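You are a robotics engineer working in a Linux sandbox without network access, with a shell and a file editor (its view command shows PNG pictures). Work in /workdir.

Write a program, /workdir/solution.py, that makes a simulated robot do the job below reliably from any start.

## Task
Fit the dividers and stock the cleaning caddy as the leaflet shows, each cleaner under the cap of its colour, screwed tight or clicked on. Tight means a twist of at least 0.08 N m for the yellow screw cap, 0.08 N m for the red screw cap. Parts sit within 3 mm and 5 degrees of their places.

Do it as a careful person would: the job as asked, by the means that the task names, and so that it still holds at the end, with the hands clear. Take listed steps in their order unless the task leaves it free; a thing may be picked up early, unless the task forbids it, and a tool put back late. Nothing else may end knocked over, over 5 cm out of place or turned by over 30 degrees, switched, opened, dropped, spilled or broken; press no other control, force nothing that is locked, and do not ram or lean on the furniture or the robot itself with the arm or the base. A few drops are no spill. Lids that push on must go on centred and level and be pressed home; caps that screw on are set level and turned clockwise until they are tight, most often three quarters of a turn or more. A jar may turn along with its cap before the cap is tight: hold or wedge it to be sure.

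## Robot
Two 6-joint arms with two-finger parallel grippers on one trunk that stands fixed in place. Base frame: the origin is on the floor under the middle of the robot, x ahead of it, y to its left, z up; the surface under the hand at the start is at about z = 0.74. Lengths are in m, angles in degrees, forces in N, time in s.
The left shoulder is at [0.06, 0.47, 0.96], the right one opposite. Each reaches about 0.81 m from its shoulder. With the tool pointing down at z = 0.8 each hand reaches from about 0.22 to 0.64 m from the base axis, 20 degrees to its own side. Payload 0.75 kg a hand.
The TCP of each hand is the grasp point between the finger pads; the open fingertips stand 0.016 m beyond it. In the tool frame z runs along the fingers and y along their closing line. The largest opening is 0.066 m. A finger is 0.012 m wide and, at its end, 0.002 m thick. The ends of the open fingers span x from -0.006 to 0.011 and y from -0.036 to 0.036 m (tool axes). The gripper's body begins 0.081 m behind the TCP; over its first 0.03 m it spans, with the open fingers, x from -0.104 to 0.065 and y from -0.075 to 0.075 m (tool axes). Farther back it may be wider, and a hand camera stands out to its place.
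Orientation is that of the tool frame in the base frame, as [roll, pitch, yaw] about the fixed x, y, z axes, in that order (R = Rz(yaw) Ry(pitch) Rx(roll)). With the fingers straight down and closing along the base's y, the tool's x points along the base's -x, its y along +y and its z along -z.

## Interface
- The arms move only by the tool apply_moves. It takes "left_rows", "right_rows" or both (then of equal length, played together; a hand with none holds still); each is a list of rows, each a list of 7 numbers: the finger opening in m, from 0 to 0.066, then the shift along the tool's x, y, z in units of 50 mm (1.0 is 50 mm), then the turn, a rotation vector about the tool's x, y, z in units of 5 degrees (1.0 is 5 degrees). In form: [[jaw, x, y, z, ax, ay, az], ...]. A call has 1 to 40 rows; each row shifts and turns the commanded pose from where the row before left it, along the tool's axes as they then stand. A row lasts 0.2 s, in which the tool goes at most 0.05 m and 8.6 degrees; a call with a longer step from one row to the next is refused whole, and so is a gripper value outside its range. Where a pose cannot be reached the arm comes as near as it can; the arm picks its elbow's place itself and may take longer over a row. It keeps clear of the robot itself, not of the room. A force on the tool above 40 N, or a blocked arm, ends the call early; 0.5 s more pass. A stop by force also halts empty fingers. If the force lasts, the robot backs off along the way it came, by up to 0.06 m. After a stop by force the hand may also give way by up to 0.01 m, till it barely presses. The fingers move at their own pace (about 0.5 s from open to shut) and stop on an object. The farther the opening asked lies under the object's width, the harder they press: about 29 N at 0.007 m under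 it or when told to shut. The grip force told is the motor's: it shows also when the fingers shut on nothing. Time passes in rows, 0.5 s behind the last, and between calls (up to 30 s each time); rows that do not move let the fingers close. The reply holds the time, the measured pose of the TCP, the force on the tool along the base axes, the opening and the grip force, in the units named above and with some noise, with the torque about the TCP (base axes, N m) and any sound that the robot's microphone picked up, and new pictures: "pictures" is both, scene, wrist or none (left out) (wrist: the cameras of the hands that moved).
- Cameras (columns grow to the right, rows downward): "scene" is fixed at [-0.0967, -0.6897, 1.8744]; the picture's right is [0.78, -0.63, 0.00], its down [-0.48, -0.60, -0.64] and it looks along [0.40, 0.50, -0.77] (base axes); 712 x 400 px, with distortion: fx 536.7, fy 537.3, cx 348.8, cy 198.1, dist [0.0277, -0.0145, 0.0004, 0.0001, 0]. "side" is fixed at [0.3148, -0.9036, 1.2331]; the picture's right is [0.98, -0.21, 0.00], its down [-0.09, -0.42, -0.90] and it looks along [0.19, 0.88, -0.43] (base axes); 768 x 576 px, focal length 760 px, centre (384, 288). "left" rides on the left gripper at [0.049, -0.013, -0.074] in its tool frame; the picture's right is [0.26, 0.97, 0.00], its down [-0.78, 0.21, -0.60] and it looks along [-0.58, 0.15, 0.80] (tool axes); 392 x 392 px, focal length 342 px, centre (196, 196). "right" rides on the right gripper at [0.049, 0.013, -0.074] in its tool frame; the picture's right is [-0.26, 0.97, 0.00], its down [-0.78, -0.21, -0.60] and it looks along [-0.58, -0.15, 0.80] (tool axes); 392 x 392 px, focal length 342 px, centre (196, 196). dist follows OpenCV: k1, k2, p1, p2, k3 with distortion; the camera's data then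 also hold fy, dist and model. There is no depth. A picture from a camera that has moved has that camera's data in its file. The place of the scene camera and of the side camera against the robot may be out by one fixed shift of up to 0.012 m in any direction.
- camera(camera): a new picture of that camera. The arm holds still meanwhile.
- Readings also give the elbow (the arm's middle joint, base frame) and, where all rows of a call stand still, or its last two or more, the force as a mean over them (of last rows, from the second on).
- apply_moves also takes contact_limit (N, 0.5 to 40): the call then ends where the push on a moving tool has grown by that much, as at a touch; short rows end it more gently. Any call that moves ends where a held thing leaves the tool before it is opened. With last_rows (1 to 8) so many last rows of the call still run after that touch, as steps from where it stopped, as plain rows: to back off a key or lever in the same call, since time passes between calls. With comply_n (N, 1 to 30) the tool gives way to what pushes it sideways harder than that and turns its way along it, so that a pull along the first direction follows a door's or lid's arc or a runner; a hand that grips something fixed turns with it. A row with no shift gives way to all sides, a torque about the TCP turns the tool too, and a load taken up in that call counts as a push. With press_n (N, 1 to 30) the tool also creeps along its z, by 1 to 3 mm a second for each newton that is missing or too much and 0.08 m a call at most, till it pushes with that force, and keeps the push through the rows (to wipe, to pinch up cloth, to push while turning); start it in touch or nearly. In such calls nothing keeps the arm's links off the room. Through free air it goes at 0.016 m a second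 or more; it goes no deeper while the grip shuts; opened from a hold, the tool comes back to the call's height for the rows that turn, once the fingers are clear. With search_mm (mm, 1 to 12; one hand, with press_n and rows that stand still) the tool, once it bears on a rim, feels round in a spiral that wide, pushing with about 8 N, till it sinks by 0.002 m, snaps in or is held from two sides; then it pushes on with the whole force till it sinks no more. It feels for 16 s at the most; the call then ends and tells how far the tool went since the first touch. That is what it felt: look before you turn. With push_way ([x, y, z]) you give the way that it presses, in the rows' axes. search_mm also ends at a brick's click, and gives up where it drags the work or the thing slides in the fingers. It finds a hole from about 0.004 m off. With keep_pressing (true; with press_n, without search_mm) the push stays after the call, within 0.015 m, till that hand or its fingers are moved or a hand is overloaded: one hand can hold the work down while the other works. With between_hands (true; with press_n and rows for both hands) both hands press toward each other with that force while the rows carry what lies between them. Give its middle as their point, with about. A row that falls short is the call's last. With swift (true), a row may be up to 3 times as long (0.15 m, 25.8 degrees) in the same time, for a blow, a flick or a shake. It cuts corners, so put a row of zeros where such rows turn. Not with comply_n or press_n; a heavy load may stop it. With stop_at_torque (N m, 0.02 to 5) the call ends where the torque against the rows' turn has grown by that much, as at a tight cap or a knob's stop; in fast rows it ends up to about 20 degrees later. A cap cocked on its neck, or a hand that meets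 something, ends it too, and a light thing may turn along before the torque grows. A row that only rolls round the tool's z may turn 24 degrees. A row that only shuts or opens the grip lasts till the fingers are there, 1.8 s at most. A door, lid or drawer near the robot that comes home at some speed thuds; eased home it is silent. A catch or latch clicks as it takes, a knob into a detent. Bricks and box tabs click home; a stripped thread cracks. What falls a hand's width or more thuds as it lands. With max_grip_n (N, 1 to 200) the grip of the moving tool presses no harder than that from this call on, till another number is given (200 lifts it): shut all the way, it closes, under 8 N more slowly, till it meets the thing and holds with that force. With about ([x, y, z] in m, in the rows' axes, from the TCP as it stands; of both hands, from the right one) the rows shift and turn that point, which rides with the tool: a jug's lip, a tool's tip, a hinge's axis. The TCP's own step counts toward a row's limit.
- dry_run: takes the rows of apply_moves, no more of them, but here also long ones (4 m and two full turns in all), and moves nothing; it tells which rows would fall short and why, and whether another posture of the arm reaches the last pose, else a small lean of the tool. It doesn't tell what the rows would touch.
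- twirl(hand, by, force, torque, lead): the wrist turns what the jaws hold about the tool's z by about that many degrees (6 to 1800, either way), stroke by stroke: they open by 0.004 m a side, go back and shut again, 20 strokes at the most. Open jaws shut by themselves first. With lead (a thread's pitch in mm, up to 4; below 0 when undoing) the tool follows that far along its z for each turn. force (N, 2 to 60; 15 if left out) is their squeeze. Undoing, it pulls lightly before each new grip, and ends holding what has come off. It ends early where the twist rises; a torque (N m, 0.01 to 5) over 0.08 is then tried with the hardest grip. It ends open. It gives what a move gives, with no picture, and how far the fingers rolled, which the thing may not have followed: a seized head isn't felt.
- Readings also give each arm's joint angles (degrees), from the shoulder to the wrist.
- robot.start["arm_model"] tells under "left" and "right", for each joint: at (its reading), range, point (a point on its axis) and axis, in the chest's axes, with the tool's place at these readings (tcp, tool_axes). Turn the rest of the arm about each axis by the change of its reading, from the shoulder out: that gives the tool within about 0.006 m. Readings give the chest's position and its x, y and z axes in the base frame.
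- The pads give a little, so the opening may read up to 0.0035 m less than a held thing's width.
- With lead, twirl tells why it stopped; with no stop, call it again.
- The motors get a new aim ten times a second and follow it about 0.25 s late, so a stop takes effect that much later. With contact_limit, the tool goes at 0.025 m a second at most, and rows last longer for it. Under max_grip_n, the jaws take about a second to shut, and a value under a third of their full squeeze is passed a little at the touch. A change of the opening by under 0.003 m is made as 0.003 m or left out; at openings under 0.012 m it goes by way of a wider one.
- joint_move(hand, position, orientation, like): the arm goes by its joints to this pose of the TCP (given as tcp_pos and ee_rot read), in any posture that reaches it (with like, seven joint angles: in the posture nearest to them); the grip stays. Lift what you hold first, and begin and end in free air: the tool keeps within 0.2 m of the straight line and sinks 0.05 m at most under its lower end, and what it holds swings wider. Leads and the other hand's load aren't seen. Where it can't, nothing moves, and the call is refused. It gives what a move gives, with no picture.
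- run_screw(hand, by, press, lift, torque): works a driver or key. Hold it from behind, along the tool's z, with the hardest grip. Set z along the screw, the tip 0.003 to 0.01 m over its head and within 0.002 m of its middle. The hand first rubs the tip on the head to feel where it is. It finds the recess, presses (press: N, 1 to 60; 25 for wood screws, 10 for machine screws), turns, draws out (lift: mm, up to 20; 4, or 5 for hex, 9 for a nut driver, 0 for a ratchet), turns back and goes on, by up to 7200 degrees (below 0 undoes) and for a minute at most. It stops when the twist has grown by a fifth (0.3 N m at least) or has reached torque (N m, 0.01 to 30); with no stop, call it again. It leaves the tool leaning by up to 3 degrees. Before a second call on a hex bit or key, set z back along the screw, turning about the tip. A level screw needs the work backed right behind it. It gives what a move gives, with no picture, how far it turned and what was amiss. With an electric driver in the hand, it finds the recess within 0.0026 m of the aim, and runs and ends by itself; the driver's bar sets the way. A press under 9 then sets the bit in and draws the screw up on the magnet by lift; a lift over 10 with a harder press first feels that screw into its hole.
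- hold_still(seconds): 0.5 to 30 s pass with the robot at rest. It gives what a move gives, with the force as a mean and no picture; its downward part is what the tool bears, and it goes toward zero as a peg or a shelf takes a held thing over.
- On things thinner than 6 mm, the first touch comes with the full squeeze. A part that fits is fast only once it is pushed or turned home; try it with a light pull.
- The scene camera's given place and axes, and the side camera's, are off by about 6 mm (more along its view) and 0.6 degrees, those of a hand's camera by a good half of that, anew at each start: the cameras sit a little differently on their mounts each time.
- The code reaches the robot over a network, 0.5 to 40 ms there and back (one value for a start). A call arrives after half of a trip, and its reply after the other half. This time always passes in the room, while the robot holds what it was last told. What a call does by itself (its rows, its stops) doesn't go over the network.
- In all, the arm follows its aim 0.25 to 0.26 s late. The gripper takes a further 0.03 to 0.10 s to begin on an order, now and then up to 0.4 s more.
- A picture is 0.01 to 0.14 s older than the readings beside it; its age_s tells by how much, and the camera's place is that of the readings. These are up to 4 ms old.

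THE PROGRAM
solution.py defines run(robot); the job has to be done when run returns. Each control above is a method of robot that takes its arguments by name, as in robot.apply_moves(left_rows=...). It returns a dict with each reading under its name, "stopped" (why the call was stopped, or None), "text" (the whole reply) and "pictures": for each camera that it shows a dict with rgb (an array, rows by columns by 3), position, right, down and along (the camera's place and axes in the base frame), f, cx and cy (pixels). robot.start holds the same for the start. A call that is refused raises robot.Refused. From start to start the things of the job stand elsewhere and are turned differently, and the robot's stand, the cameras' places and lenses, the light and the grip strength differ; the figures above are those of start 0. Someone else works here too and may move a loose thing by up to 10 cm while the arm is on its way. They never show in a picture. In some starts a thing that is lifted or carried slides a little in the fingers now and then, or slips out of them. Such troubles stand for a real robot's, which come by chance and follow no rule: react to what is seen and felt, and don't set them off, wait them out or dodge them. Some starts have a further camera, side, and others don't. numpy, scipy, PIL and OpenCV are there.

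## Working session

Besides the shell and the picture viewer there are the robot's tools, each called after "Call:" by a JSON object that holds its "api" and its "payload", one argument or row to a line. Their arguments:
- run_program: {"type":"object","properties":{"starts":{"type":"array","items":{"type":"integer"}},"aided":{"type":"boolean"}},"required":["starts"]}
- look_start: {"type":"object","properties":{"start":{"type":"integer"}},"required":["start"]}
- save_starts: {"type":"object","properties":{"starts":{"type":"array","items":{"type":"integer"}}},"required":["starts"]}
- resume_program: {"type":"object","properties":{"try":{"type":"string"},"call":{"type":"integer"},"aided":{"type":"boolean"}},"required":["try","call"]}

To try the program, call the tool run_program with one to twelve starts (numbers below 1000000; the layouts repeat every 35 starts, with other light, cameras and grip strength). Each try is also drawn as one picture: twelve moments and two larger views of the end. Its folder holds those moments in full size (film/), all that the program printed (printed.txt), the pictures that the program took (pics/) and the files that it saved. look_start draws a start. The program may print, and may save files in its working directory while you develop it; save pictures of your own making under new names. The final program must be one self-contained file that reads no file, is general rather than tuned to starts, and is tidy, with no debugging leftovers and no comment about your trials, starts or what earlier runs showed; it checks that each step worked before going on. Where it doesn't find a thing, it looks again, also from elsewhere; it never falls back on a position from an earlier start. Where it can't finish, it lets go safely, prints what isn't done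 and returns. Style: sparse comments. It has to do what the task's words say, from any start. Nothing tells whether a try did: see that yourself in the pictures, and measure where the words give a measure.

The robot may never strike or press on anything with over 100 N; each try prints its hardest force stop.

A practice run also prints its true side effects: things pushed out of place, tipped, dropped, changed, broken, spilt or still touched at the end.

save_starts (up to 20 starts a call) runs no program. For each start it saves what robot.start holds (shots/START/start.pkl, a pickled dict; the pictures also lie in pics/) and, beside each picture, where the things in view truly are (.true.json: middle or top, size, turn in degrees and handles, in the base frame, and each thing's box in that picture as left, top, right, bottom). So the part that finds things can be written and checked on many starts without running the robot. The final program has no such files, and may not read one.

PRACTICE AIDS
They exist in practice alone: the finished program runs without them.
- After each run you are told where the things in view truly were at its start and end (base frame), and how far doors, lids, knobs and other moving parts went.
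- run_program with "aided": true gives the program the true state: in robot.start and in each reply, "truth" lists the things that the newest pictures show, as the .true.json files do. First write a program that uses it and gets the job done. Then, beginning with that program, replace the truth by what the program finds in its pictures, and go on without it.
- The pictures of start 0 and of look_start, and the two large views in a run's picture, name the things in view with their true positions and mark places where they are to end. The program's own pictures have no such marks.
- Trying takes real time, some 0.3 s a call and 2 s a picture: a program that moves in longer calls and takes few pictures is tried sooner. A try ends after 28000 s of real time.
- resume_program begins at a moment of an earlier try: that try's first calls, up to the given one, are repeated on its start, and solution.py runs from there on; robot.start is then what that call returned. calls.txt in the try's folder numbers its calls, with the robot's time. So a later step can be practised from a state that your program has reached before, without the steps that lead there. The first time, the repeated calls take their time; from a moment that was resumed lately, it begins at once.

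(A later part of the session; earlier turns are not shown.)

Call:
{"api": "run_program", "payload": {
  "starts": [7001,7002,7003,7004,7005,7006,7007,7008,7009,7010,7011,7012]
}}

```text
start 7001: the program ran to its end; ended at 1132 s after 747 calls; force stops 0; side effects: none; picture: runs/062_start7001/film.png
truly, at the start (base frame, m): cleaning caddy middle [0.561, -0.128, 0.771], turned 16.0 degrees; long divider middle [0.668, 0.17, 0.772], turned -90.0 degrees; short divider middle [0.628, 0.17, 0.772], turned -90.0 degrees; short divider middle [0.588, 0.17, 0.772], turned -90.0 degrees; yellow bottle middle [0.492, -0.455, 0.8], turned -90.0 degrees; blue can middle [0.492, -0.295, 0.807], turned -90.0 degrees; orange can middle [0.588, -0.375, 0.807], turned -90.0 degrees; green shaker middle [0.588, -0.455, 0.792], turned -90.0 degrees; purple shaker middle [0.588, -0.295, 0.792], turned -90.0 degrees; red bottle middle [0.492, -0.375, 0.8], turned -90.0 degrees; yellow screw cap middle [0.448, 0.17, 0.753], turned -90.0 degrees; blue spray cap middle [0.526, 0.092, 0.76], turned -90.0 degrees; orange spray cap middle [0.448, 0.248, 0.76], turned -90.0 degrees; green shaker lid middle [0.526, 0.17, 0.751], turned -90.0 degrees; purple shaker lid middle [0.448, 0.092, 0.751], turned -90.0 degrees; red screw cap middle [0.526, 0.248, 0.753], turned -90.0 degrees
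truly, at the end (base frame, m): cleaning caddy middle [0.297, 0.039, 0.771], turned -91.0 degrees; long divider middle [0.297, 0.039, 0.772], turned -91.0 degrees; short divider middle [0.296, 0.005, 0.772], turned 179.0 degrees; short divider middle [0.297, 0.073, 0.772], turned 179.0 degrees; yellow bottle middle [0.331, 0.107, 0.8], turned -91.0 degrees; blue can middle [0.331, 0.038, 0.807], turned -91.0 degrees; orange can middle [0.329, -0.03, 0.807], turned -89.0 degrees; green shaker middle [0.263, 0.108, 0.792], turned -90.0 degrees; purple shaker middle [0.264, 0.039, 0.792], turned -91.0 degrees; red bottle middle [0.263, -0.03, 0.8], turned -91.0 degrees; yellow screw cap middle [0.331, 0.107, 0.852], turned -91.0 degrees; blue spray cap middle [0.331, 0.038, 0.86], turned -88.0 degrees; orange spray cap middle [0.329, -0.03, 0.86], turned -88.0 degrees; green shaker lid middle [0.263, 0.108, 0.838], turned -88.0 degrees; purple shaker lid middle [0.264, 0.039, 0.838], turned -90.0 degrees; red screw cap middle [0.263, -0.03, 0.852], turned -20.0 degrees
trouble: the yellow bottle is not seen where it should be
trouble: the yellow bottle is not seen where it should be
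the caddy is stocked

start 7002: the program ran to its end; ended at 912 s after 591 calls; force stops 0; side effects: none; picture: runs/062_start7002/film.png
truly, at the start (base frame, m): cleaning caddy middle [0.52, -0.1, 0.771], turned -90.0 degrees; long divider middle [0.668, 0.17, 0.772], turned -90.0 degrees; short divider middle [0.628, 0.17, 0.772], turned -90.0 degrees; short divider middle [0.588, 0.17, 0.772], turned -90.0 degrees; yellow bottle middle [0.488, -0.46, 0.8], turned -87.0 degrees; blue can middle [0.479, -0.3, 0.807], turned -87.0 degrees; orange can middle [0.58, -0.374, 0.807], turned -87.0 degrees; green shaker middle [0.584, -0.454, 0.792], turned -87.0 degrees; purple shaker middle [0.575, -0.294, 0.792], turned -87.0 degrees; red bottle middle [0.484, -0.38, 0.8], turned -87.0 degrees; yellow screw cap middle [0.432, 0.337, 0.749], turned -36.0 degrees; blue spray cap middle [0.526, 0.092, 0.76], turned -90.0 degrees; orange spray cap middle [0.438, 0.249, 0.76], turned 91.0 degrees; green shaker lid middle [0.526, 0.17, 0.751], turned -90.0 degrees; purple shaker lid middle [0.448, 0.092, 0.751], turned -90.0 degrees; red screw cap middle [0.526, 0.248, 0.753], turned -90.0 degrees
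truly, at the end (base frame, m): cleaning caddy middle [0.301, 0.043, 0.771], turned -89.0 degrees; long divider middle [0.301, 0.043, 0.772], turned -89.0 degrees; short divider middle [0.301, 0.009, 0.772], turned -179.0 degrees; short divider middle [0.3, 0.077, 0.772], turned -179.0 degrees; yellow bottle middle [0.333, 0.113, 0.8], turned -90.0 degrees; blue can middle [0.334, 0.043, 0.807], turned -87.0 degrees; orange can middle [0.336, -0.026, 0.807], turned -87.0 degrees; green shaker middle [0.265, 0.111, 0.792], turned -86.0 degrees; purple shaker middle [0.266, 0.043, 0.792], turned -90.0 degrees; red bottle middle [0.267, -0.026, 0.8], turned -89.0 degrees; yellow screw cap middle [0.333, 0.113, 0.852], turned -21.0 degrees; blue spray cap middle [0.334, 0.043, 0.86], turned -90.0 degrees; orange spray cap middle [0.336, -0.026, 0.86], turned 74.0 degrees; green shaker lid middle [0.265, 0.111, 0.838], turned -89.0 degrees; purple shaker lid middle [0.266, 0.043, 0.838], turned -88.0 degrees; red screw cap middle [0.267, -0.026, 0.852], turned 5.0 degrees
the caddy is stocked

start 7003: the program ran to its end; ended at 1047 s after 717 calls; force stops 0; side effects: none; picture: runs/062_start7003/film.png
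truly, at the start (base frame, m): cleaning caddy middle [0.547, -0.112, 0.771], turned -15.0 degrees; long divider middle [0.668, 0.17, 0.772], turned -90.0 degrees; short divider middle [0.628, 0.17, 0.772], turned -90.0 degrees; short divider middle [0.588, 0.17, 0.772], turned -90.0 degrees; yellow bottle middle [0.492, -0.455, 0.8], turned -90.0 degrees; blue can middle [0.492, -0.295, 0.807], turned -90.0 degrees; orange can middle [0.588, -0.375, 0.807], turned -90.0 degrees; green shaker middle [0.588, -0.455, 0.792], turned -90.0 degrees; purple shaker middle [0.588, -0.295, 0.792], turned -90.0 degrees; red bottle middle [0.492, -0.375, 0.8], turned -90.0 degrees; yellow screw cap middle [0.448, 0.17, 0.753], turned -90.0 degrees; blue spray cap middle [0.526, 0.092, 0.76], turned -90.0 degrees; orange spray cap middle [0.448, 0.248, 0.76], turned -90.0 degrees; green shaker lid middle [0.526, 0.17, 0.751], turned -90.0 degrees; purple shaker lid middle [0.448, 0.092, 0.751], turned -90.0 degrees; red screw cap middle [0.526, 0.248, 0.753], turned -90.0 degrees
truly, at the end (base frame, m): cleaning caddy middle [0.289, 0.04, 0.771], turned -91.0 degrees; long divider middle [0.289, 0.04, 0.772], turned -91.0 degrees; short divider middle [0.288, 0.006, 0.772], turned 179.0 degrees; short divider middle [0.289, 0.074, 0.772], turned 179.0 degrees; yellow bottle middle [0.324, 0.109, 0.8], turned -91.0 degrees; blue can middle [0.323, 0.04, 0.807], turned -91.0 degrees; orange can middle [0.322, -0.028, 0.807], turned -92.0 degrees; green shaker middle [0.256, 0.11, 0.792], turned -88.0 degrees; purple shaker middle [0.255, 0.041, 0.792], turned -91.0 degrees; red bottle middle [0.253, -0.028, 0.8], turned -91.0 degrees; yellow screw cap middle [0.324, 0.109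, 0.852], turned -82.0 degrees; blue spray cap middle [0.323, 0.04, 0.86], turned -90.0 degrees; orange spray cap middle [0.322, -0.028, 0.86], turned -106.0 degrees; green shaker lid middle [0.256, 0.11, 0.838], turned -91.0 degrees; purple shaker lid middle [0.255, 0.041, 0.838], turned -94.0 degrees; red screw cap middle [0.253, -0.028, 0.852], turned -14.0 degrees
the caddy is stocked

start 7004: the program ran to its end; ended at 1024 s after 719 calls; force stops 0; side effects: none; picture: runs/062_start7004/film.png
truly, at the start (base frame, m): cleaning caddy middle [0.52, -0.06, 0.771], turned 173.0 degrees; long divider middle [0.668, 0.17, 0.772], turned -90.0 degrees; short divider middle [0.628, 0.17, 0.772], turned -90.0 degrees; short divider middle [0.588, 0.17, 0.772], turned -90.0 degrees; yellow bottle middle [0.492, -0.455, 0.8], turned -90.0 degrees; blue can middle [0.492, -0.295, 0.807], turned -90.0 degrees; orange can middle [0.588, -0.375, 0.807], turned -90.0 degrees; green shaker middle [0.588, -0.455, 0.792], turned -90.0 degrees; purple shaker middle [0.588, -0.295, 0.792], turned -90.0 degrees; red bottle middle [0.492, -0.375, 0.8], turned -90.0 degrees; yellow screw cap middle [0.464, 0.342, 0.749], turned -139.0 degrees; blue spray cap middle [0.526, 0.092, 0.76], turned -90.0 degrees; orange spray cap middle [0.448, 0.248, 0.76], turned -90.0 degrees; green shaker lid middle [0.526, 0.17, 0.751], turned -90.0 degrees; purple shaker lid middle [0.448, 0.092, 0.751], turned -90.0 degrees; red screw cap middle [0.526, 0.248, 0.753], turned -90.0 degrees
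truly, at the end (base frame, m): cleaning caddy middle [0.298, 0.044, 0.771], turned -89.0 degrees; long divider middle [0.298, 0.044, 0.772], turned -89.0 degrees; short divider middle [0.298, 0.01, 0.772], turned -180.0 degrees; short divider middle [0.297, 0.078, 0.772], turned -179.0 degrees; yellow bottle middle [0.33, 0.114, 0.8], turned -89.0 degrees; blue can middle [0.331, 0.045, 0.807], turned -90.0 degrees; orange can middle [0.333, -0.023, 0.807], turned -89.0 degrees; green shaker middle [0.263, 0.114, 0.792], turned -89.0 degrees; purple shaker middle [0.263, 0.044, 0.792], turned -89.0 degrees; red bottle middle [0.264, -0.025, 0.8], turned -90.0 degrees; yellow screw cap middle [0.33, 0.114, 0.852], turned -155.0 degrees; blue spray cap middle [0.331, 0.045, 0.86], turned -90.0 degrees; orange spray cap middle [0.333, -0.023, 0.86], turned -90.0 degrees; green shaker lid middle [0.263, 0.114, 0.838], turned -89.0 degrees; purple shaker lid middle [0.263, 0.044, 0.838], turned -89.0 degrees; red screw cap middle [0.264, -0.025, 0.852], turned -7.0 degrees
the caddy is stocked

start 7005: the program ran to its end; ended at 1134 s after 823 calls; force stops 0; side effects: none; picture: runs/062_start7005/film.png
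truly, at the start (base frame, m): cleaning caddy middle [0.459, -0.1, 0.771], turned 100.0 degrees; long divider middle [0.668, 0.17, 0.772], turned -90.0 degrees; short divider middle [0.628, 0.17, 0.772], turned -90.0 degrees; short divider middle [0.588, 0.17, 0.772], turned -90.0 degrees; yellow bottle middle [0.492, -0.455, 0.8], turned -90.0 degrees; blue can middle [0.492, -0.295, 0.807], turned -90.0 degrees; orange can middle [0.588, -0.375, 0.807], turned -90.0 degrees; green shaker middle [0.588, -0.455, 0.792], turned -90.0 degrees; purple shaker middle [0.588, -0.295, 0.792], turned -90.0 degrees; red bottle middle [0.492, -0.375, 0.8], turned -90.0 degrees; yellow screw cap middle [0.448, 0.17, 0.753], turned -90.0 degrees; blue spray cap middle [0.526, 0.092, 0.76], turned -90.0 degrees; orange spray cap middle [0.448, 0.248, 0.76], turned -90.0 degrees; green shaker lid middle [0.526, 0.17, 0.751], turned -90.0 degrees; purple shaker lid middle [0.448, 0.092, 0.751], turned -90.0 degrees; red screw cap middle [0.526, 0.248, 0.753], turned -90.0 degrees
truly, at the end (base frame, m): cleaning caddy middle [0.31, 0.031, 0.771], turned -90.0 degrees; long divider middle [0.311, 0.031, 0.772], turned -90.0 degrees; short divider middle [0.31, -0.003, 0.772], turned 180.0 degrees; short divider middle [0.31, 0.065, 0.772], turned 180.0 degrees; yellow bottle middle [0.343, 0.099, 0.8], turned -91.0 degrees; blue can middle [0.344, 0.03, 0.807], turned -88.0 degrees; orange can middle [0.344, -0.038, 0.807], turned -90.0 degrees; green shaker middle [0.277, 0.099, 0.792], turned -89.0 degrees; purple shaker middle [0.276, 0.03, 0.792], turned -89.0 degrees; red bottle middle [0.276, -0.039, 0.8], turned -90.0 degrees; yellow screw cap middle [0.343, 0.099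, 0.852], turned -167.0 degrees; blue spray cap middle [0.344, 0.03, 0.86], turned -88.0 degrees; orange spray cap middle [0.344, -0.038, 0.86], turned -91.0 degrees; green shaker lid middle [0.277, 0.099, 0.838], turned -87.0 degrees; purple shaker lid middle [0.276, 0.03, 0.838], turned 178.0 degrees; red screw cap middle [0.276, -0.039, 0.852], turned 21.0 degrees
trouble: the yellow cap does not sit level on the yellow bottle
trouble: the red cap does not come over its place
the caddy is stocked

start 7006: the program ran to its end; ended at 1009 s after 660 calls; force stops 0; side effects: none; picture: runs/062_start7006/film.png
truly, at the start (base frame, m): cleaning caddy middle [0.505, -0.151, 0.771], turned -94.0 degrees; long divider middle [0.668, 0.12, 0.772], turned -90.0 degrees; short divider middle [0.628, 0.12, 0.772], turned -90.0 degrees; short divider middle [0.588, 0.12, 0.772], turned -90.0 degrees; yellow bottle middle [0.48, -0.504, 0.8], turned -89.0 degrees; blue can middle [0.477, -0.344, 0.807], turned -89.0 degrees; orange can middle [0.574, -0.422, 0.807], turned -89.0 degrees; green shaker middle [0.576, -0.502, 0.792], turned -89.0 degrees; purple shaker middle [0.573, -0.342, 0.792], turned -89.0 degrees; red bottle middle [0.478, -0.424, 0.8], turned -89.0 degrees; yellow screw cap middle [0.448, 0.12, 0.753], turned -90.0 degrees; blue spray cap middle [0.526, 0.042, 0.76], turned -90.0 degrees; orange spray cap middle [0.448, 0.198, 0.76], turned -90.0 degrees; green shaker lid middle [0.526, 0.12, 0.751], turned -90.0 degrees; purple shaker lid middle [0.448, 0.042, 0.751], turned -90.0 degrees; red screw cap middle [0.526, 0.198, 0.753], turned -90.0 degrees
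truly, at the end (base frame, m): cleaning caddy middle [0.299, 0.027, 0.771], turned -93.0 degrees; long divider middle [0.299, 0.027, 0.772], turned -93.0 degrees; short divider middle [0.297, -0.007, 0.772], turned -3.0 degrees; short divider middle [0.3, 0.062, 0.772], turned 177.0 degrees; yellow bottle middle [0.335, 0.094, 0.8], turned -92.0 degrees; blue can middle [0.334, 0.025, 0.807], turned -87.0 degrees; orange can middle [0.33, -0.043, 0.807], turned -89.0 degrees; green shaker middle [0.268, 0.099, 0.792], turned -88.0 degrees; purple shaker middle [0.266, 0.03, 0.792], turned -90.0 degrees; red bottle middle [0.262, -0.04, 0.8], turned -93.0 degrees; yellow screw cap middle [0.335, 0.094, 0.852], turned -43.0 degrees; blue spray cap middle [0.334, 0.025, 0.86], turned -87.0 degrees; orange spray cap middle [0.33, -0.043, 0.86], turned -105.0 degrees; green shaker lid middle [0.268, 0.099, 0.838], turned -89.0 degrees; purple shaker lid middle [0.266, 0.03, 0.838], turned -86.0 degrees; red screw cap middle [0.262, -0.04, 0.852], turned -1.0 degrees
trouble: the blue can has slipped
the blue can slipped out
the caddy is stocked

start 7007: the program ran to its end; ended at 996 s after 709 calls; force stops 0; side effects: none; picture: runs/062_start7007/film.png
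truly, at the start (base frame, m): cleaning caddy middle [0.511, -0.09, 0.771], turned -89.0 degrees; long divider middle [0.668, 0.17, 0.772], turned -90.0 degrees; short divider middle [0.628, 0.17, 0.772], turned -90.0 degrees; short divider middle [0.588, 0.17, 0.772], turned -90.0 degrees; yellow bottle middle [0.492, -0.455, 0.8], turned -90.0 degrees; blue can middle [0.492, -0.295, 0.807], turned -90.0 degrees; orange can middle [0.588, -0.375, 0.807], turned -90.0 degrees; green shaker middle [0.588, -0.455, 0.792], turned -90.0 degrees; purple shaker middle [0.588, -0.295, 0.792], turned -90.0 degrees; red bottle middle [0.492, -0.375, 0.8], turned -90.0 degrees; yellow screw cap middle [0.464, 0.189, 0.753], turned 89.0 degrees; blue spray cap middle [0.526, 0.092, 0.76], turned -90.0 degrees; orange spray cap middle [0.448, 0.248, 0.76], turned -90.0 degrees; green shaker lid middle [0.526, 0.17, 0.751], turned -90.0 degrees; purple shaker lid middle [0.448, 0.092, 0.751], turned -90.0 degrees; red screw cap middle [0.526, 0.248, 0.753], turned -90.0 degrees
truly, at the end (base frame, m): cleaning caddy middle [0.297, 0.046, 0.771], turned -89.0 degrees; long divider middle [0.298, 0.046, 0.772], turned -89.0 degrees; short divider middle [0.298, 0.012, 0.772], turned -179.0 degrees; short divider middle [0.297, 0.08, 0.772], turned -179.0 degrees; yellow bottle middle [0.33, 0.115, 0.8], turned -89.0 degrees; blue can middle [0.332, 0.047, 0.807], turned -92.0 degrees; orange can middle [0.334, -0.021, 0.807], turned -88.0 degrees; green shaker middle [0.261, 0.115, 0.792], turned -88.0 degrees; purple shaker middle [0.263, 0.046, 0.792], turned -89.0 degrees; red bottle middle [0.264, -0.023, 0.8], turned -90.0 degrees; yellow screw cap middle [0.33,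 0.115, 0.852], turned 114.0 degrees; blue spray cap middle [0.332, 0.047, 0.86], turned -92.0 degrees; orange spray cap middle [0.334, -0.021, 0.86], turned -104.0 degrees; green shaker lid middle [0.261, 0.115, 0.838], turned -90.0 degrees; purple shaker lid middle [0.263, 0.046, 0.838], turned -90.0 degrees; red screw cap middle [0.264, -0.023, 0.852], turned -12.0 degrees
the caddy is stocked

start 7008: the program ran to its end; ended at 401 s after 356 calls; force stops 0; side effects: none; picture: runs/062_start7008/film.png
truly, at the start (base frame, m): cleaning caddy middle [0.505, -0.108, 0.771], turned -140.0 degrees; long divider middle [0.668, 0.17, 0.772], turned -90.0 degrees; short divider middle [0.628, 0.17, 0.772], turned -90.0 degrees; short divider middle [0.588, 0.17, 0.772], turned -90.0 degrees; yellow bottle middle [0.492, -0.455, 0.8], turned -90.0 degrees; blue can middle [0.492, -0.295, 0.807], turned -90.0 degrees; orange can middle [0.588, -0.375, 0.807], turned -90.0 degrees; green shaker middle [0.588, -0.455, 0.792], turned -90.0 degrees; purple shaker middle [0.588, -0.295, 0.792], turned -90.0 degrees; red bottle middle [0.492, -0.375, 0.8], turned -90.0 degrees; yellow screw cap middle [0.434, 0.318, 0.749], turned 131.0 degrees; blue spray cap middle [0.526, 0.092, 0.76], turned -90.0 degrees; orange spray cap middle [0.448, 0.248, 0.76], turned -90.0 degrees; green shaker lid middle [0.526, 0.17, 0.751], turned -90.0 degrees; purple shaker lid middle [0.448, 0.092, 0.751], turned -90.0 degrees; red screw cap middle [0.526, 0.248, 0.753], turned -90.0 degrees
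truly, at the end (base frame, m): cleaning caddy middle [0.291, 0.03, 0.771], turned -88.0 degrees; long divider middle [0.29, 0.03, 0.772], turned -88.0 degrees; short divider middle [0.672, 0.137, 0.761], turned -88.0 degrees; short divider middle [0.291, -0.004, 0.772], turned -178.0 degrees; yellow bottle middle [0.492, -0.455, 0.8], turned -90.0 degrees; blue can middle [0.492, -0.295, 0.807], turned -90.0 degrees; orange can middle [0.588, -0.375, 0.807], turned -90.0 degrees; green shaker middle [0.588, -0.455, 0.792], turned -90.0 degrees; purple shaker middle [0.588, -0.295, 0.792], turned -90.0 degrees; red bottle middle [0.492, -0.375, 0.8], turned -90.0 degrees; yellow screw cap middle [0.434, 0.318, 0.749], turned 131.0 degrees; blue spray cap middle [0.541, 0.056, 0.76], turned -88.0 degrees; orange spray cap middle [0.461, 0.21, 0.76], turned -89.0 degrees; green shaker lid middle [0.539, 0.134, 0.751], turned -89.0 degrees; purple shaker lid middle [0.466, 0.054, 0.751], turned -89.0 degrees; red screw cap middle [0.539, 0.212, 0.753], turned -88.0 degrees
trouble: the caddy is not where it was
trouble: stopped on the way: stopped in row 3 (right hand): the held thing left the tool; the commanded pose is now the measured one
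the caddy slipped out
trouble: the short divider 1 is not where it was
trouble: the short divider 1 is not where it was
trouble: the fingers do not come down around the short divider 1
trouble: the fingers missed the short divider 2
trouble: the fingers do not come down around the short divider 2
trouble: the fingers missed the short divider 2
trouble: no grip on the short divider 2 is in reach
trouble: no grip on the short divider 2 is in reach
trouble: no grip on the short divider 2 is in reach
trouble: no grip on the short divider 2 is in reach
trouble: no grip on the short divider 2 is in reach
trouble: no grip on the short divider 2 is in reach
not done: fit the short divider 2; stock the yellow bottle; stock the blue can; stock the orange can; stock the green shaker; stock the purple shaker; stock the red bottle; close the yellow bottle; close the blue can; close the orange can; close the green shaker; close the purple shaker; close the red bottle; check the stocked caddy

start 7009: the program ran to its end; ended at 1030 s after 698 calls; force stops 0; side effects: none; picture: runs/062_start7009/film.png
truly, at the start (base frame, m): cleaning caddy middle [0.574, -0.128, 0.771], turned -7.0 degrees; long divider middle [0.668, 0.17, 0.772], turned -90.0 degrees; short divider middle [0.628, 0.17, 0.772], turned -90.0 degrees; short divider middle [0.588, 0.17, 0.772], turned -90.0 degrees; yellow bottle middle [0.479, -0.452, 0.8], turned -90.0 degrees; blue can middle [0.479, -0.292, 0.807], turned -90.0 degrees; orange can middle [0.575, -0.371, 0.807], turned -90.0 degrees; green shaker middle [0.575, -0.451, 0.792], turned -90.0 degrees; purple shaker middle [0.575, -0.291, 0.792], turned -90.0 degrees; red bottle middle [0.479, -0.372, 0.8],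 turned -90.0 degrees; yellow screw cap middle [0.448, 0.17, 0.753], turned -90.0 degrees; blue spray cap middle [0.526, 0.092, 0.76], turned -90.0 degrees; orange spray cap middle [0.448, 0.248, 0.76], turned -90.0 degrees; green shaker lid middle [0.526, 0.17, 0.751], turned -90.0 degrees; purple shaker lid middle [0.448, 0.092, 0.751], turned -90.0 degrees; red screw cap middle [0.526, 0.248, 0.753], turned -90.0 degrees
truly, at the end (base frame, m): cleaning caddy middle [0.299, 0.036, 0.771], turned -92.0 degrees; long divider middle [0.299, 0.036, 0.772], turned -92.0 degrees; short divider middle [0.298, 0.002, 0.772], turned 178.0 degrees; short divider middle [0.3, 0.07, 0.772], turned 178.0 degrees; yellow bottle middle [0.336, 0.104, 0.8], turned -92.0 degrees; blue can middle [0.333, 0.035, 0.807], turned -91.0 degrees; orange can middle [0.33, -0.033, 0.807], turned -89.0 degrees; green shaker middle [0.267, 0.107, 0.792], turned -90.0 degrees; purple shaker middle [0.264, 0.038, 0.792], turned -89.0 degrees; red bottle middle [0.263, -0.033, 0.8], turned -93.0 degrees; yellow screw cap middle [0.336, 0.104, 0.852], turned -38.0 degrees; blue spray cap middle [0.333, 0.035, 0.86], turned -91.0 degrees; orange spray cap middle [0.33, -0.033, 0.86], turned -102.0 degrees; green shaker lid middle [0.267, 0.107, 0.838], turned -90.0 degrees; purple shaker lid middle [0.264, 0.038, 0.838], turned -84.0 degrees; red screw cap middle [0.263, -0.033, 0.852], turned 19.0 degrees
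trouble: stopped on the way: stopped in row 3 (right hand): the held thing left the tool; the commanded pose is now the measured one
the red bottle slipped out
trouble: the fingers do not come down around the yellow cap
the caddy is stocked

start 7010: the program ran to its end; ended at 992 s after 696 calls; force stops 0; side effects: none; picture: runs/062_start7010/film.png
truly, at the start (base frame, m): cleaning caddy middle [0.487, -0.075, 0.771], turned 165.0 degrees; long divider middle [0.668, 0.17, 0.772], turned -90.0 degrees; short divider middle [0.628, 0.17, 0.772], turned -90.0 degrees; short divider middle [0.588, 0.17, 0.772], turned -90.0 degrees; yellow bottle middle [0.492, -0.455, 0.8], turned -90.0 degrees; blue can middle [0.492, -0.295, 0.807], turned -90.0 degrees; orange can middle [0.588, -0.375, 0.807], turned -90.0 degrees; green shaker middle [0.588, -0.455, 0.792], turned -90.0 degrees; purple shaker middle [0.588, -0.295, 0.792], turned -90.0 degrees; red bottle middle [0.492, -0.375, 0.8], turned -90.0 degrees; yellow screw cap middle [0.445, 0.241, 0.753], turned -45.0 degrees; blue spray cap middle [0.526, 0.092, 0.76], turned -90.0 degrees; orange spray cap middle [0.413, 0.34, 0.756], turned -5.0 degrees; green shaker lid middle [0.526, 0.17, 0.751], turned -90.0 degrees; purple shaker lid middle [0.448, 0.092, 0.751], turned -90.0 degrees; red screw cap middle [0.526, 0.248, 0.753], turned -90.0 degrees
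truly, at the end (base frame, m): cleaning caddy middle [0.299, 0.039, 0.771], turned -89.0 degrees; long divider middle [0.3, 0.039, 0.772], turned -89.0 degrees; short divider middle [0.3, 0.005, 0.772], turned -179.0 degrees; short divider middle [0.299, 0.073, 0.772], turned -179.0 degrees; yellow bottle middle [0.331, 0.108, 0.8], turned -88.0 degrees; blue can middle [0.334, 0.039, 0.807], turned -91.0 degrees; orange can middle [0.335, -0.029, 0.807], turned -88.0 degrees; green shaker middle [0.265, 0.108, 0.792], turned -89.0 degrees; purple shaker middle [0.266, 0.039, 0.792], turned -89.0 degrees; red bottle middle [0.266, -0.03, 0.8], turned -89.0 degrees; yellow screw cap middle [0.331, 0.108, 0.852], turned -35.0 degrees; blue spray cap middle [0.334, 0.039, 0.86], turned -89.0 degrees; orange spray cap middle [0.335, -0.029, 0.86], turned -32.0 degrees; green shaker lid middle [0.265, 0.108, 0.838], turned -89.0 degrees; purple shaker lid middle [0.266, 0.039, 0.838], turned -75.0 degrees; red screw cap middle [0.266, -0.03, 0.852], turned -11.0 degrees
trouble: the caddy is not where it was
the caddy is stocked

start 7011: the program ran to its end; ended at 1233 s after 815 calls; force stops 0; side effects: none; picture: runs/062_start7011/film.png
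truly, at the start (base frame, m): cleaning caddy middle [0.55, -0.137, 0.771], turned -14.0 degrees; long divider middle [0.718, 0.17, 0.772], turned -90.0 degrees; short divider middle [0.678, 0.17, 0.772], turned -90.0 degrees; short divider middle [0.638, 0.17, 0.772], turned -90.0 degrees; yellow bottle middle [0.542, -0.455, 0.8], turned -90.0 degrees; blue can middle [0.542, -0.295, 0.807], turned -90.0 degrees; orange can middle [0.638, -0.375, 0.807], turned -90.0 degrees; green shaker middle [0.638, -0.455, 0.792], turned -90.0 degrees; purple shaker middle [0.638, -0.295, 0.792], turned -90.0 degrees; red bottle middle [0.542, -0.375, 0.8], turned -90.0 degrees; yellow screw cap middle [0.498, 0.17, 0.753], turned -90.0 degrees; blue spray cap middle [0.576, 0.092, 0.76], turned -90.0 degrees; orange spray cap middle [0.508, 0.341, 0.756], turned -108.0 degrees; green shaker lid middle [0.576, 0.17, 0.751], turned -90.0 degrees; purple shaker lid middle [0.498, 0.092, 0.751], turned -90.0 degrees; red screw cap middle [0.576, 0.248, 0.753], turned -90.0 degrees
truly, at the end (base frame, m): cleaning caddy middle [0.296, 0.028, 0.771], turned -87.0 degrees; long divider middle [0.297, 0.028, 0.772], turned -87.0 degrees; short divider middle [0.298, -0.006, 0.772], turned -177.0 degrees; short divider middle [0.295, 0.062, 0.772], turned -177.0 degrees; yellow bottle middle [0.326, 0.099, 0.8], turned -87.0 degrees; blue can middle [0.33, 0.029, 0.807], turned -91.0 degrees; orange can middle [0.334, -0.039, 0.807], turned -87.0 degrees; green shaker middle [0.258, 0.096, 0.792], turned -91.0 degrees; purple shaker middle [0.262, 0.027, 0.792], turned -91.0 degrees; red bottle middle [0.266, -0.042, 0.8], turned -87.0 degrees; yellow screw cap middle [0.326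, 0.099, 0.852], turned -90.0 degrees; blue spray cap middle [0.33, 0.029, 0.86], turned -89.0 degrees; orange spray cap middle [0.334, -0.039, 0.86], turned -135.0 degrees; green shaker lid middle [0.258, 0.096, 0.838], turned -88.0 degrees; purple shaker lid middle [0.262, 0.027, 0.838], turned -109.0 degrees; red screw cap middle [0.266, -0.042, 0.852], turned -10.0 degrees
trouble: the yellow bottle does not go down
trouble: the yellow bottle does not go down
the caddy is stocked

start 7012: the program ran to its end; ended at 1063 s after 742 calls; force stops 0; side effects: none; picture: runs/062_start7012/film.png
truly, at the start (base frame, m): cleaning caddy middle [0.482, -0.072, 0.771], turned 162.0 degrees; long divider middle [0.668, 0.17, 0.772], turned -90.0 degrees; short divider middle [0.628, 0.17, 0.772], turned -90.0 degrees; short divider middle [0.588, 0.17, 0.772], turned -90.0 degrees; yellow bottle middle [0.492, -0.455, 0.8], turned -90.0 degrees; blue can middle [0.492, -0.295, 0.807], turned -90.0 degrees; orange can middle [0.588, -0.375, 0.807], turned -90.0 degrees; green shaker middle [0.588, -0.455, 0.792], turned -90.0 degrees; purple shaker middle [0.588, -0.295, 0.792], turned -90.0 degrees; red bottle middle [0.492, -0.375, 0.8], turned -90.0 degrees; yellow screw cap middle [0.448, 0.17, 0.753], turned -90.0 degrees; blue spray cap middle [0.526, 0.092, 0.76], turned -90.0 degrees; orange spray cap middle [0.448, 0.248, 0.76], turned -90.0 degrees; green shaker lid middle [0.526, 0.17, 0.751], turned -90.0 degrees; purple shaker lid middle [0.448, 0.092, 0.751], turned -90.0 degrees; red screw cap middle [0.526, 0.248, 0.753], turned -90.0 degrees
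truly, at the end (base frame, m): cleaning caddy middle [0.3, 0.045, 0.771], turned -92.0 degrees; long divider middle [0.3, 0.045, 0.772], turned -92.0 degrees; short divider middle [0.298, 0.011, 0.772], turned 178.0 degrees; short divider middle [0.301, 0.079, 0.772], turned 178.0 degrees; yellow bottle middle [0.336, 0.113, 0.8], turned -92.0 degrees; blue can middle [0.335, 0.044, 0.807], turned -89.0 degrees; orange can middle [0.331, -0.024, 0.807], turned -91.0 degrees; green shaker middle [0.268, 0.115, 0.792], turned -89.0 degrees; purple shaker middle [0.265, 0.048, 0.792], turned -89.0 degrees; red bottle middle [0.264, -0.023, 0.8], turned -93.0 degrees; yellow screw cap middle [0.336, 0.113, 0.852], turned -87.0 degrees; blue spray cap middle [0.335, 0.044, 0.86], turned -90.0 degrees; orange spray cap middle [0.331, -0.024, 0.86], turned -105.0 degrees; green shaker lid middle [0.268, 0.115, 0.838], turned -90.0 degrees; purple shaker lid middle [0.265, 0.048, 0.838], turned -89.0 degrees; red screw cap middle [0.264, -0.023, 0.852], turned -8.0 degrees
trouble: the long divider does not go down
trouble: the short divider 2 does not go down
trouble: the short divider 2 does not go down
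the caddy is stocked
```

```bash
cd /workdir && cat > ends/062.txt <<'E'
7001 297 39 -91 297 39 296 5 297 73 331 107 331 38 329 -30 263 108 264 39 263 -30
7002 301 43 -89 301 43 301 9 300 77 333 113 334 43 336 -26 265 111 266 43 267 -26
7003 289 40 -91 289 40 288 6 289 74 324 109 323 40 322 -28 256 110 255 41 253 -28
7004 298 44 -89 298 44 298 10 297 78 330 114 331 45 333 -23 263 114 263 44 264 -25
7005 310 31 -90 311 31 310 -3 310 65 343 99 344 30 344 -38 277 99 276 30 276 -39
7006 299 27 -93 299 27 297 -7 300 62 335 94 334 25 330 -43 268 99 266 30 262 -40
7007 297 46 -89 298 46 298 12 297 80 330 115 332 47 334 -21 261 115 263 46 264 -23
7009 299 36 -92 299 36 298 2 300 70 336 104 333 35 330 -33 267 107 264 38 263 -33
7010 299 39 -89 300 39 300 5 299 73 331 108 334 39 335 -29 265 108 266 39 266 -30
7011 296 28 -87 297 28 298 -6 295 62 326 99 330 29 334 -39 258 96 262 27 266 -42
7012 300 45 -92 300 45 298 11 301 79 336 113 335 44 331 -24 268 115 265 48 264 -23
E
python3 bias.py ends/062.txt; cat cm.py; cat src/i_handle.py
```

```text
7001 [0.25 0.52 0.61 1.03 0.48 0.79 1.12 1.38 1.57]
7002 [0.25 0.61 0.52 0.68 0.95 0.61 0.68 0.96 1.12]
7003 [0.25 0.52 0.61 0.61 0.65 1.65 0.42 0.47 0.68]
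7004 [0.25 0.61 0.52 0.68 0.85 1.4  1.67 0.96 1.12]
7005 [0.75 0.56 0.56 1.6  1.03 0.25 1.25 1.03 1.03]
7006 [0.35 0.21 0.63 1.37 1.38 1.01 1.14 1.55 0.82]
7007 [0.5  0.51 0.51 0.65 0.65 1.91 1.43 0.78 0.92]
7009 [0.   0.52 0.52 0.65 0.19 1.28 0.96 1.31 1.29]
7010 [0.5  0.51 0.51 1.42 0.78 0.5  0.92 0.77 0.92]
7011 [0.5  0.55 0.55 0.9  0.9  0.14 1.28 0.95 0.7 ]
7012 [0.25 0.73 0.48 0.27 1.28 1.19 0.23 1.97 0.68]
long [0.02 0.34] [0.07 0.19]
s1 [-0.46 -0.19] [0.08 0.19]
s2 [ 0.42 -0.13] [0.22 0.24]
yellow [ 0.06 -0.59] [0.52 0.58]
blue [0.17 0.17] [0.53 0.68]
orange [-0.69  0.11] [0.66 0.57]
green [-0.35 -0.26] [0.75 0.65]
purple [-0.51 -0.13] [0.71 0.77]
red [-0.04 -0.08] [0.67 0.77]
# python3 cm.py RUN t0 t1 : calls with picture names of an unaided run
import glob,sys
d='runs/'+sys.argv[1]
calls=[l.split() for l in open(d+'/calls.txt')]
cams=[c for c in calls if c[3]=='camera']
pics=sorted(glob.glob(d+'/pics/*.png'),key=lambda f:int(f.split('/')[-1].split('_')[0]))
pics=[p for p in pics if not p.split('/')[-1].startswith('000')]
m={c[0]:p.split('/')[-1][:-4].replace('left','l').replace('right','r') for c,p in zip(cams,pics)}
print(' '.join(f"{float(c[1]):.0f}:{m.get(c[0],c[3][0])}" for c in calls if float(sys.argv[2])<float(c[1])<float(sys.argv[3])))
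PAD = np.array([1.5, 0, 6]) * MM
TIP = np.array([3.5, 0, 14.9]) * MM
SQUEEZE = {"push cap": 14}
GRIP_HEIGHTS = {"bottle": (75, 80), "shaker": (76,), "can": (88,)}
DIVIDER_RISE, STAND_OFF = 0.086, 0.07
Grip = namedtuple("Grip", "cost tool point width opening")


def gripping(cost, point, R, width, opening, pad=PAD):
    point = np.array(point, float)
    return Grip(cost, frame(point - R @ pad, R), point, width, opening)


class Handling(Search):
    """Choosing grips, and picking things up and letting them go."""

    def __init__(self, robot):
        super().__init__(robot)
        self.failed = []

    def grips(self, arm, thing):
        """Ways to take a thing, as tool poses in the thing's frame."""
        if thing is self.caddy:
            spots, rolls = (0, 12, -12), (0, 5, -5, 10, -10)
            for side, x, yaw, lean, roll in product((1, -1), spots, (0, 180), range(-10, 41, 10), rolls):
                yield gripping(abs(x) + abs(lean) + 5 * abs(roll), np.array([x, side * 68, 49]) * MM,
                               pointing(yaw * DEG, lean * DEG, roll * DEG), 3 * MM, 0.03)
        elif thing.kind == "divider":
            spots = (0, 18, 55, 70, 82) if thing is self.dividers[0] else (18, 32, 45)
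            rolls, opening, corner = range(-36, 37, 3), 0.02, thing.half[0] / MM - 9
            if thing.fallen:
                spots, rolls, opening = (*spots, corner), range(-25, 26, 5), 0.028
            for x, side, yaw, lean, roll in product(spots, (1, -1), (0, 180), range(0, 41, 10), rolls):
                yield gripping(0.12 * x + 25 * (x == corner) + 0.3 * lean + 2 * abs(roll), (side * x * MM, 0, 0.045),
                               pointing(yaw * DEG, lean * DEG, roll * DEG), 3 * MM, opening)
        else:
            piece = self.cap_on(thing) or thing
            base, width = heading(thing.where()), 2 * piece.half[0]
            heights = GRIP_HEIGHTS.get(piece.kind, (max(12, 700 * piece.height),))
            foot = 0 if piece is thing else piece.pose[2, 3]
            yaws = base + np.arange(4) * np.pi / 2 if piece.kind == "bottle" else np.radians(np.arange(-180, 180, 15))
            rolls = (0, 3, -3) if piece in self.cleaners else (0,)
            for height, yaw, lean, roll, slack in product(heights, yaws, range(0, 36, 5), rolls, (18, 9)):
                turn = abs(wrap(yaw - self.bearing(arm, thing.centre()))) / DEG
                regrip = 100 if lean and thing.kind == "screw cap" else 0
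                yield gripping(height - heights[0] + lean + regrip + 6 * abs(roll) + 0.2 * turn + 2 * (18 - slack),
                               UP * (foot + height * MM), pointing(yaw - base, lean * DEG, roll * DEG),
                               width, min(OPEN, width + slack * MM), PAD * UP if piece.kind == "screw cap" else PAD)

    def taking(self, thing, grip):
        """The tool's pose for a grip. A divider's lean is not followed: held so, it would jam in its clips."""
        T = thing.where()
        if thing in self.dividers and tilt(T) < (8 if thing.fallen else 90) * DEG:
            T = standing(*carry(T, grip.point), heading(T)) @ frame(-grip.point)
        return T @ grip.tool

    @staticmethod
    def backed(thing, tool, distance):
        """The tool on its way to a grip: above it, or back along the fingers if the thing may lie aslant."""
        return tool @ frame(-distance * UP) if thing.fallen or thing.lies() else raised(tool, distance)

    def hand_room(self, T, jaw, thing):
        points = hand_skin(round(jaw, 3), 0.004 if thing in self.dividers else 0.009)
        return self.room(carry(T, points), [thing, self.cap_on(thing)])

    def squared(self, thing, tool, point):
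        """The tool's pose on the thing once the fingers have squeezed it square."""
        across = tool[:3, 1] * (1, 1, 0)
        if thing.kind in ("caddy", "divider", "bottle") and not self.cap_on(thing):
            across = np.rint(across / np.abs(across).max() * 0.7)
        turn = np.cross(tool[:3, 1], across / norm(across))
        R = rot(turn * np.arcsin(norm(turn)) / max(norm(turn), 1e-9)) @ tool[:3, :3]
        return frame(point - R @ (carry(inv(tool), point) * (1, 0, 1)), R)

    def too_low(self, tool):
        """Whether the hand's body comes near the tray, or near whatever stands beside the tray."""
        points = carry(inv(self.rack.pose) @ tool, np.vstack([solid.verts for solid in GRIPPER]))
        return (points[:, 2] < np.where((np.abs(points[:, :2]) < 0.135).all(1), 0.025, 0.075)).any()

    def placings(self, arm, thing, grip, places, rise, spare):
        """The places at which a grip has room and reach, each as (cost, grip, place)."""
        options, held = [], self.squared(thing, grip.tool, grip.point)
        for extra, place in places:
            tool = place @ held
            if arm.joints(tool, 4 * DEG) is not None and arm.joints(raised(tool, rise), 2 * DEG) is not None:
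                tool = raised(tool, 0.022 if thing.fallen else 0.006 if thing.kind == "divider" else 0)
                room = min(spare, self.hand_room(tool, min(OPEN, grip.width + 0.01), thing))
                if room > (-5 * MM if thing in self.cleaners else MM):  # at need, the fingers nudge a neighbour
                    options.append((grip.cost + extra + 4 * max(0, 7 - room / MM) + 150 * (room < MM), grip, place))
        return options

    def ranked(self, thing, grips):
        """The grips by their cost, which is raised for those that are like one that has failed."""
        for tool in self.failed:
            grips = [grip._replace(cost=grip.cost + 30 * (tool[:3, 0] @ grip.tool[:3, 0] > 0.75)
                                   + 20 * (thing.fallen and abs((tool - grip.tool)[0, 3]) < 6 * MM)) for grip in grips]
        return sorted(grips, key=lambda grip: grip.cost)

    def easiest(self, arm, thing, grips, places, lift, rise):
        """The easiest grip that has room and reach where the thing stands, and at one of its places if it has any."""
        options = []
        for grip in self.ranked(thing, grips):
            if options and grip.cost > min(option[0] for option in options):
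                break
            tool = self.taking(thing, grip)
            if arm.joints(tool, 3 * DEG) is None or arm.joints(raised(tool, lift)) is None:
                continue
            openings = np.linspace(grip.opening, grip.width, 3 if thing in self.dividers else 1)
            spare = min(self.hand_room(tool, opening, thing) for opening in openings)
            if spare > MM and not (thing.fallen and self.too_low(tool)):
                options += self.placings(arm, thing, grip, places, rise, spare) if places else [(grip.cost, grip, None)]
        return min(options, key=lambda option: option[0])[1:] if options else None

    def choose(self, arm, thing, places, lift, rise):
        choice = self.easiest(arm, thing, self.grips(arm, thing), places, lift, rise)
        if choice is None:
            raise Trouble(f"no grip on the {thing.name} is in reach")
        return choice

    def reach_for(self, arm, thing, grip):
        """Look at a thing from close by and bring the open fingers down around it."""
        hover = STAND_OFF if thing.fallen or thing.lies() else max(thing.height - grip.point[2], 0.008) + 0.03
        arm.jaw = OPEN
        self.travel(arm, self.drawn_in(arm, self.backed(thing, self.taking(thing, grip), hover)))
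        thing.loosen(spread(2, 0.2, 1.5 if thing.kind == "divider" else 0, 1))
        pic = self.shoot(arm)
        shares = self.observe(arm, pic, self.known(), [thing])
        seen = max(shares.get(thing, 0), shares.get(self.cap_on(thing), 0)) > GOOD_FIT
        if len(self.failed) > 1 or thing.fallen:  # in poor light, or among its like, its paint has to do
            seen = seen or self.filled(arm.camera.where(), pic, thing, thing.where())[1] > 0.7
        self.failed.append(grip.tool)
        if not seen:
            raise Trouble(f"the {thing.name} is not where it was")
        arm.jaw = grip.opening
        tool = self.leaned(arm, self.taking(thing, grip), carry(thing.where(), grip.point))
        self.move(arm, self.drawn_in(arm, self.backed(thing, tool, hover - 0.014)), pace=SLOW)
        self.move(arm, tool, pace=SLOW)
        if arm.where()[2, 3] > tool[2, 3] + (0.004 if arm.force[2] > 15 else 0.009):
            raise Trouble(f"the fingers do not come down around the {thing.name}")
        self.settle(arm, tool, within=2.5 * MM, tries=0 if thing.parent in self.arms else 2)
        self.failed.pop()
        return tool

    def grasp(self, arm, thing, grip):
        tool = self.reach_for(arm, thing, grip)
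        if thing.kind == "divider":  # tip it about its foot, or it would lever its tray along
            arm.jaw, foot = 0.009, carry(inv(tool) @ thing.where(), grip.point * (1, 1, 0.2))
            self.move(arm, tool @ frame((0, foot[1], 0)), pace=SLOW)
        self.jaws(arm, 0, max_grip_n=SQUEEZE.get((self.cap_on(thing) or thing).kind, 200))
        if not grip.width - 5 * MM < arm.width < grip.width + 6 * MM or arm.width < MM:
            raise Trouble(f"the fingers missed the {thing.name}")
        thing.origin = thing.where()
        thing.hand_to(arm)
        thing.pose = inv(self.squared(thing, inv(thing.pose), grip.point))
        arm.held, arm.gripped = thing, min(arm.width, grip.width)
        thing.slide(1, spread(1.5, 1.5, 0.1 if self.cap_on(thing) else 0.6 if thing in self.cleaners else 2, 1.5))

    def pick(self, arm, thing, grip, lift):
        on_tray = thing.parent is None
        self.grasp(arm, thing, grip)
        for other in self.loose(self.things) if on_tray else ():  # the tray may have shifted
            if other is not self.caddy and (other in self.cleaners) == (thing in self.cleaners):
                other.loosen(spread(6, 0, 0, 2) if thing.kind == "divider" else spread(1, 0, 0, 0.3))
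        lifted = self.drawn_in(arm, raised(arm.where(), lift))
        self.move(arm, lifted, pace=0.015)
        if thing in self.dividers and arm.where()[2, 3] < lifted[2, 3] - 0.014:
            self.failed.append(grip.tool)
            self.lower_back(arm)
            raise Trouble(f"the {thing.name} sticks")

    def holding(self, arm, pose):
        """The tool's pose that puts its load at this pose."""
        return self.leaned(arm, pose @ inv(arm.held.pose), pose[:3, 3])

    def release(self, arm, parent):
        thing, arm.held = arm.held, None
        thing.hand_to(parent)
        self.jaws(arm, arm.width + 0.011)
        return thing

    def withdraw(self, arm, height):
        self.move(arm, self.drawn_in(arm, raised(arm.where(), height)), pace=0.015)
        self.jaws(arm, OPEN)

    def let_go(self, arm, parent, height=0.05):
        self.release(arm, parent)
        self.withdraw(arm, height)

    @staticmethod
    def stand(thing, z, sigmas):
        thing.put(standing(*thing.pose[:2, 3], z, heading(thing.pose)), sigmas, thing.parent)

    def put_back(self, arm):
        self.travel(arm, self.holding(arm, raised(arm.held.origin, 0.02)))
        self.look(arm, [arm.held])
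        self.lower_back(arm)

    def lower_back(self, arm):
        thing = arm.held
        self.move(arm, self.holding(arm, thing.origin), pace=0.005, free=False)
        self.let_go(arm, None)
        thing.put(thing.origin, spread(4, 1, 0.5, 4))

    def press(self, arm, point, forces, sound):
        """Push straight down with the fingertips, harder from one force to the next until the sound is heard."""
        options = []
        for turn in range(-90, 91, 30):
            R = pointing(self.bearing(arm, point) + turn * DEG)
            tool = self.leaned(arm, frame(point - R @ TIP, R), point)
            if arm.joints(tool, -DEG) is not None:
                room = min(0.015, self.hand_room(raised(tool, 0.02), 0.012, None), self.apart(arm, tool) / 2)
                options.append((room - abs(turn) * 2e-5, tool))
        if not options:
            raise Trouble(f"the {arm.name} hand does not reach that far")
        tool, arm.jaw = max(options, key=lambda option: option[0])[1], 0.012
        self.travel(arm, self.drawn_in(arm, raised(tool, 0.02)))
        self.move(arm, raised(tool, 0.005), pace=0.005)
        self.settle(arm, raised(tool, 0.005), TIP, 1.5 * MM)
        q = arm.joints(tool, -3 * DEG)
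        give, reached = arm.give(q, TIP, -UP), 0
        for force in forces:
            self.follow({arm: [q + f * give for f in [*np.linspace(reached, force, 6), force, force]]}, free=False)
            print('     pressed',force,gap(tool,arm.where())/U)  # dbg
            reached = force
            if sound in self.heard or arm.force[2] > 31:
                break
        way_up = [arm.joints(self.drawn_in(arm, raised(tool, dz)), -5 * DEG) for dz in (0.01, 0.02, 0.035)]
        self.follow({arm: [q + f * give for f in np.linspace(reached, 0, 6)] + way_up}, free=False)
        self.jaws(arm, OPEN)

    def slide_tray(self, shift):
        """Slide the tray of dividers and caps, with the fingers astride its nearest divider."""
        arm, handle, load = self.left, self.dividers[2], self.loose(self.dividers + self.caps)
        grip, _ = self.choose(arm, handle, [], 0.03, 0.03)
        tool = frame(shift + 0.006 * shift / norm(shift)) @ self.reach_for(arm, handle, grip)
        arm.jaw = 0.012
        self.move(arm, self.leaned(arm, tool, tool[:3, 3]), pace=0.005, free=False)
        self.rack.pose = frame(shift) @ self.rack.pose
        for thing in load:
            thing.doubted = True
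            if thing in self.dividers:
                thing.put(frame(shift) @ thing.pose, spread(6, 1, 2, 4))
        self.jaws(arm, 0.026)
        self.back_off(arm, 0.05)
        for thing in load:
            if thing.doubted and not thing.fallen:
                self.seek(arm, thing)
```

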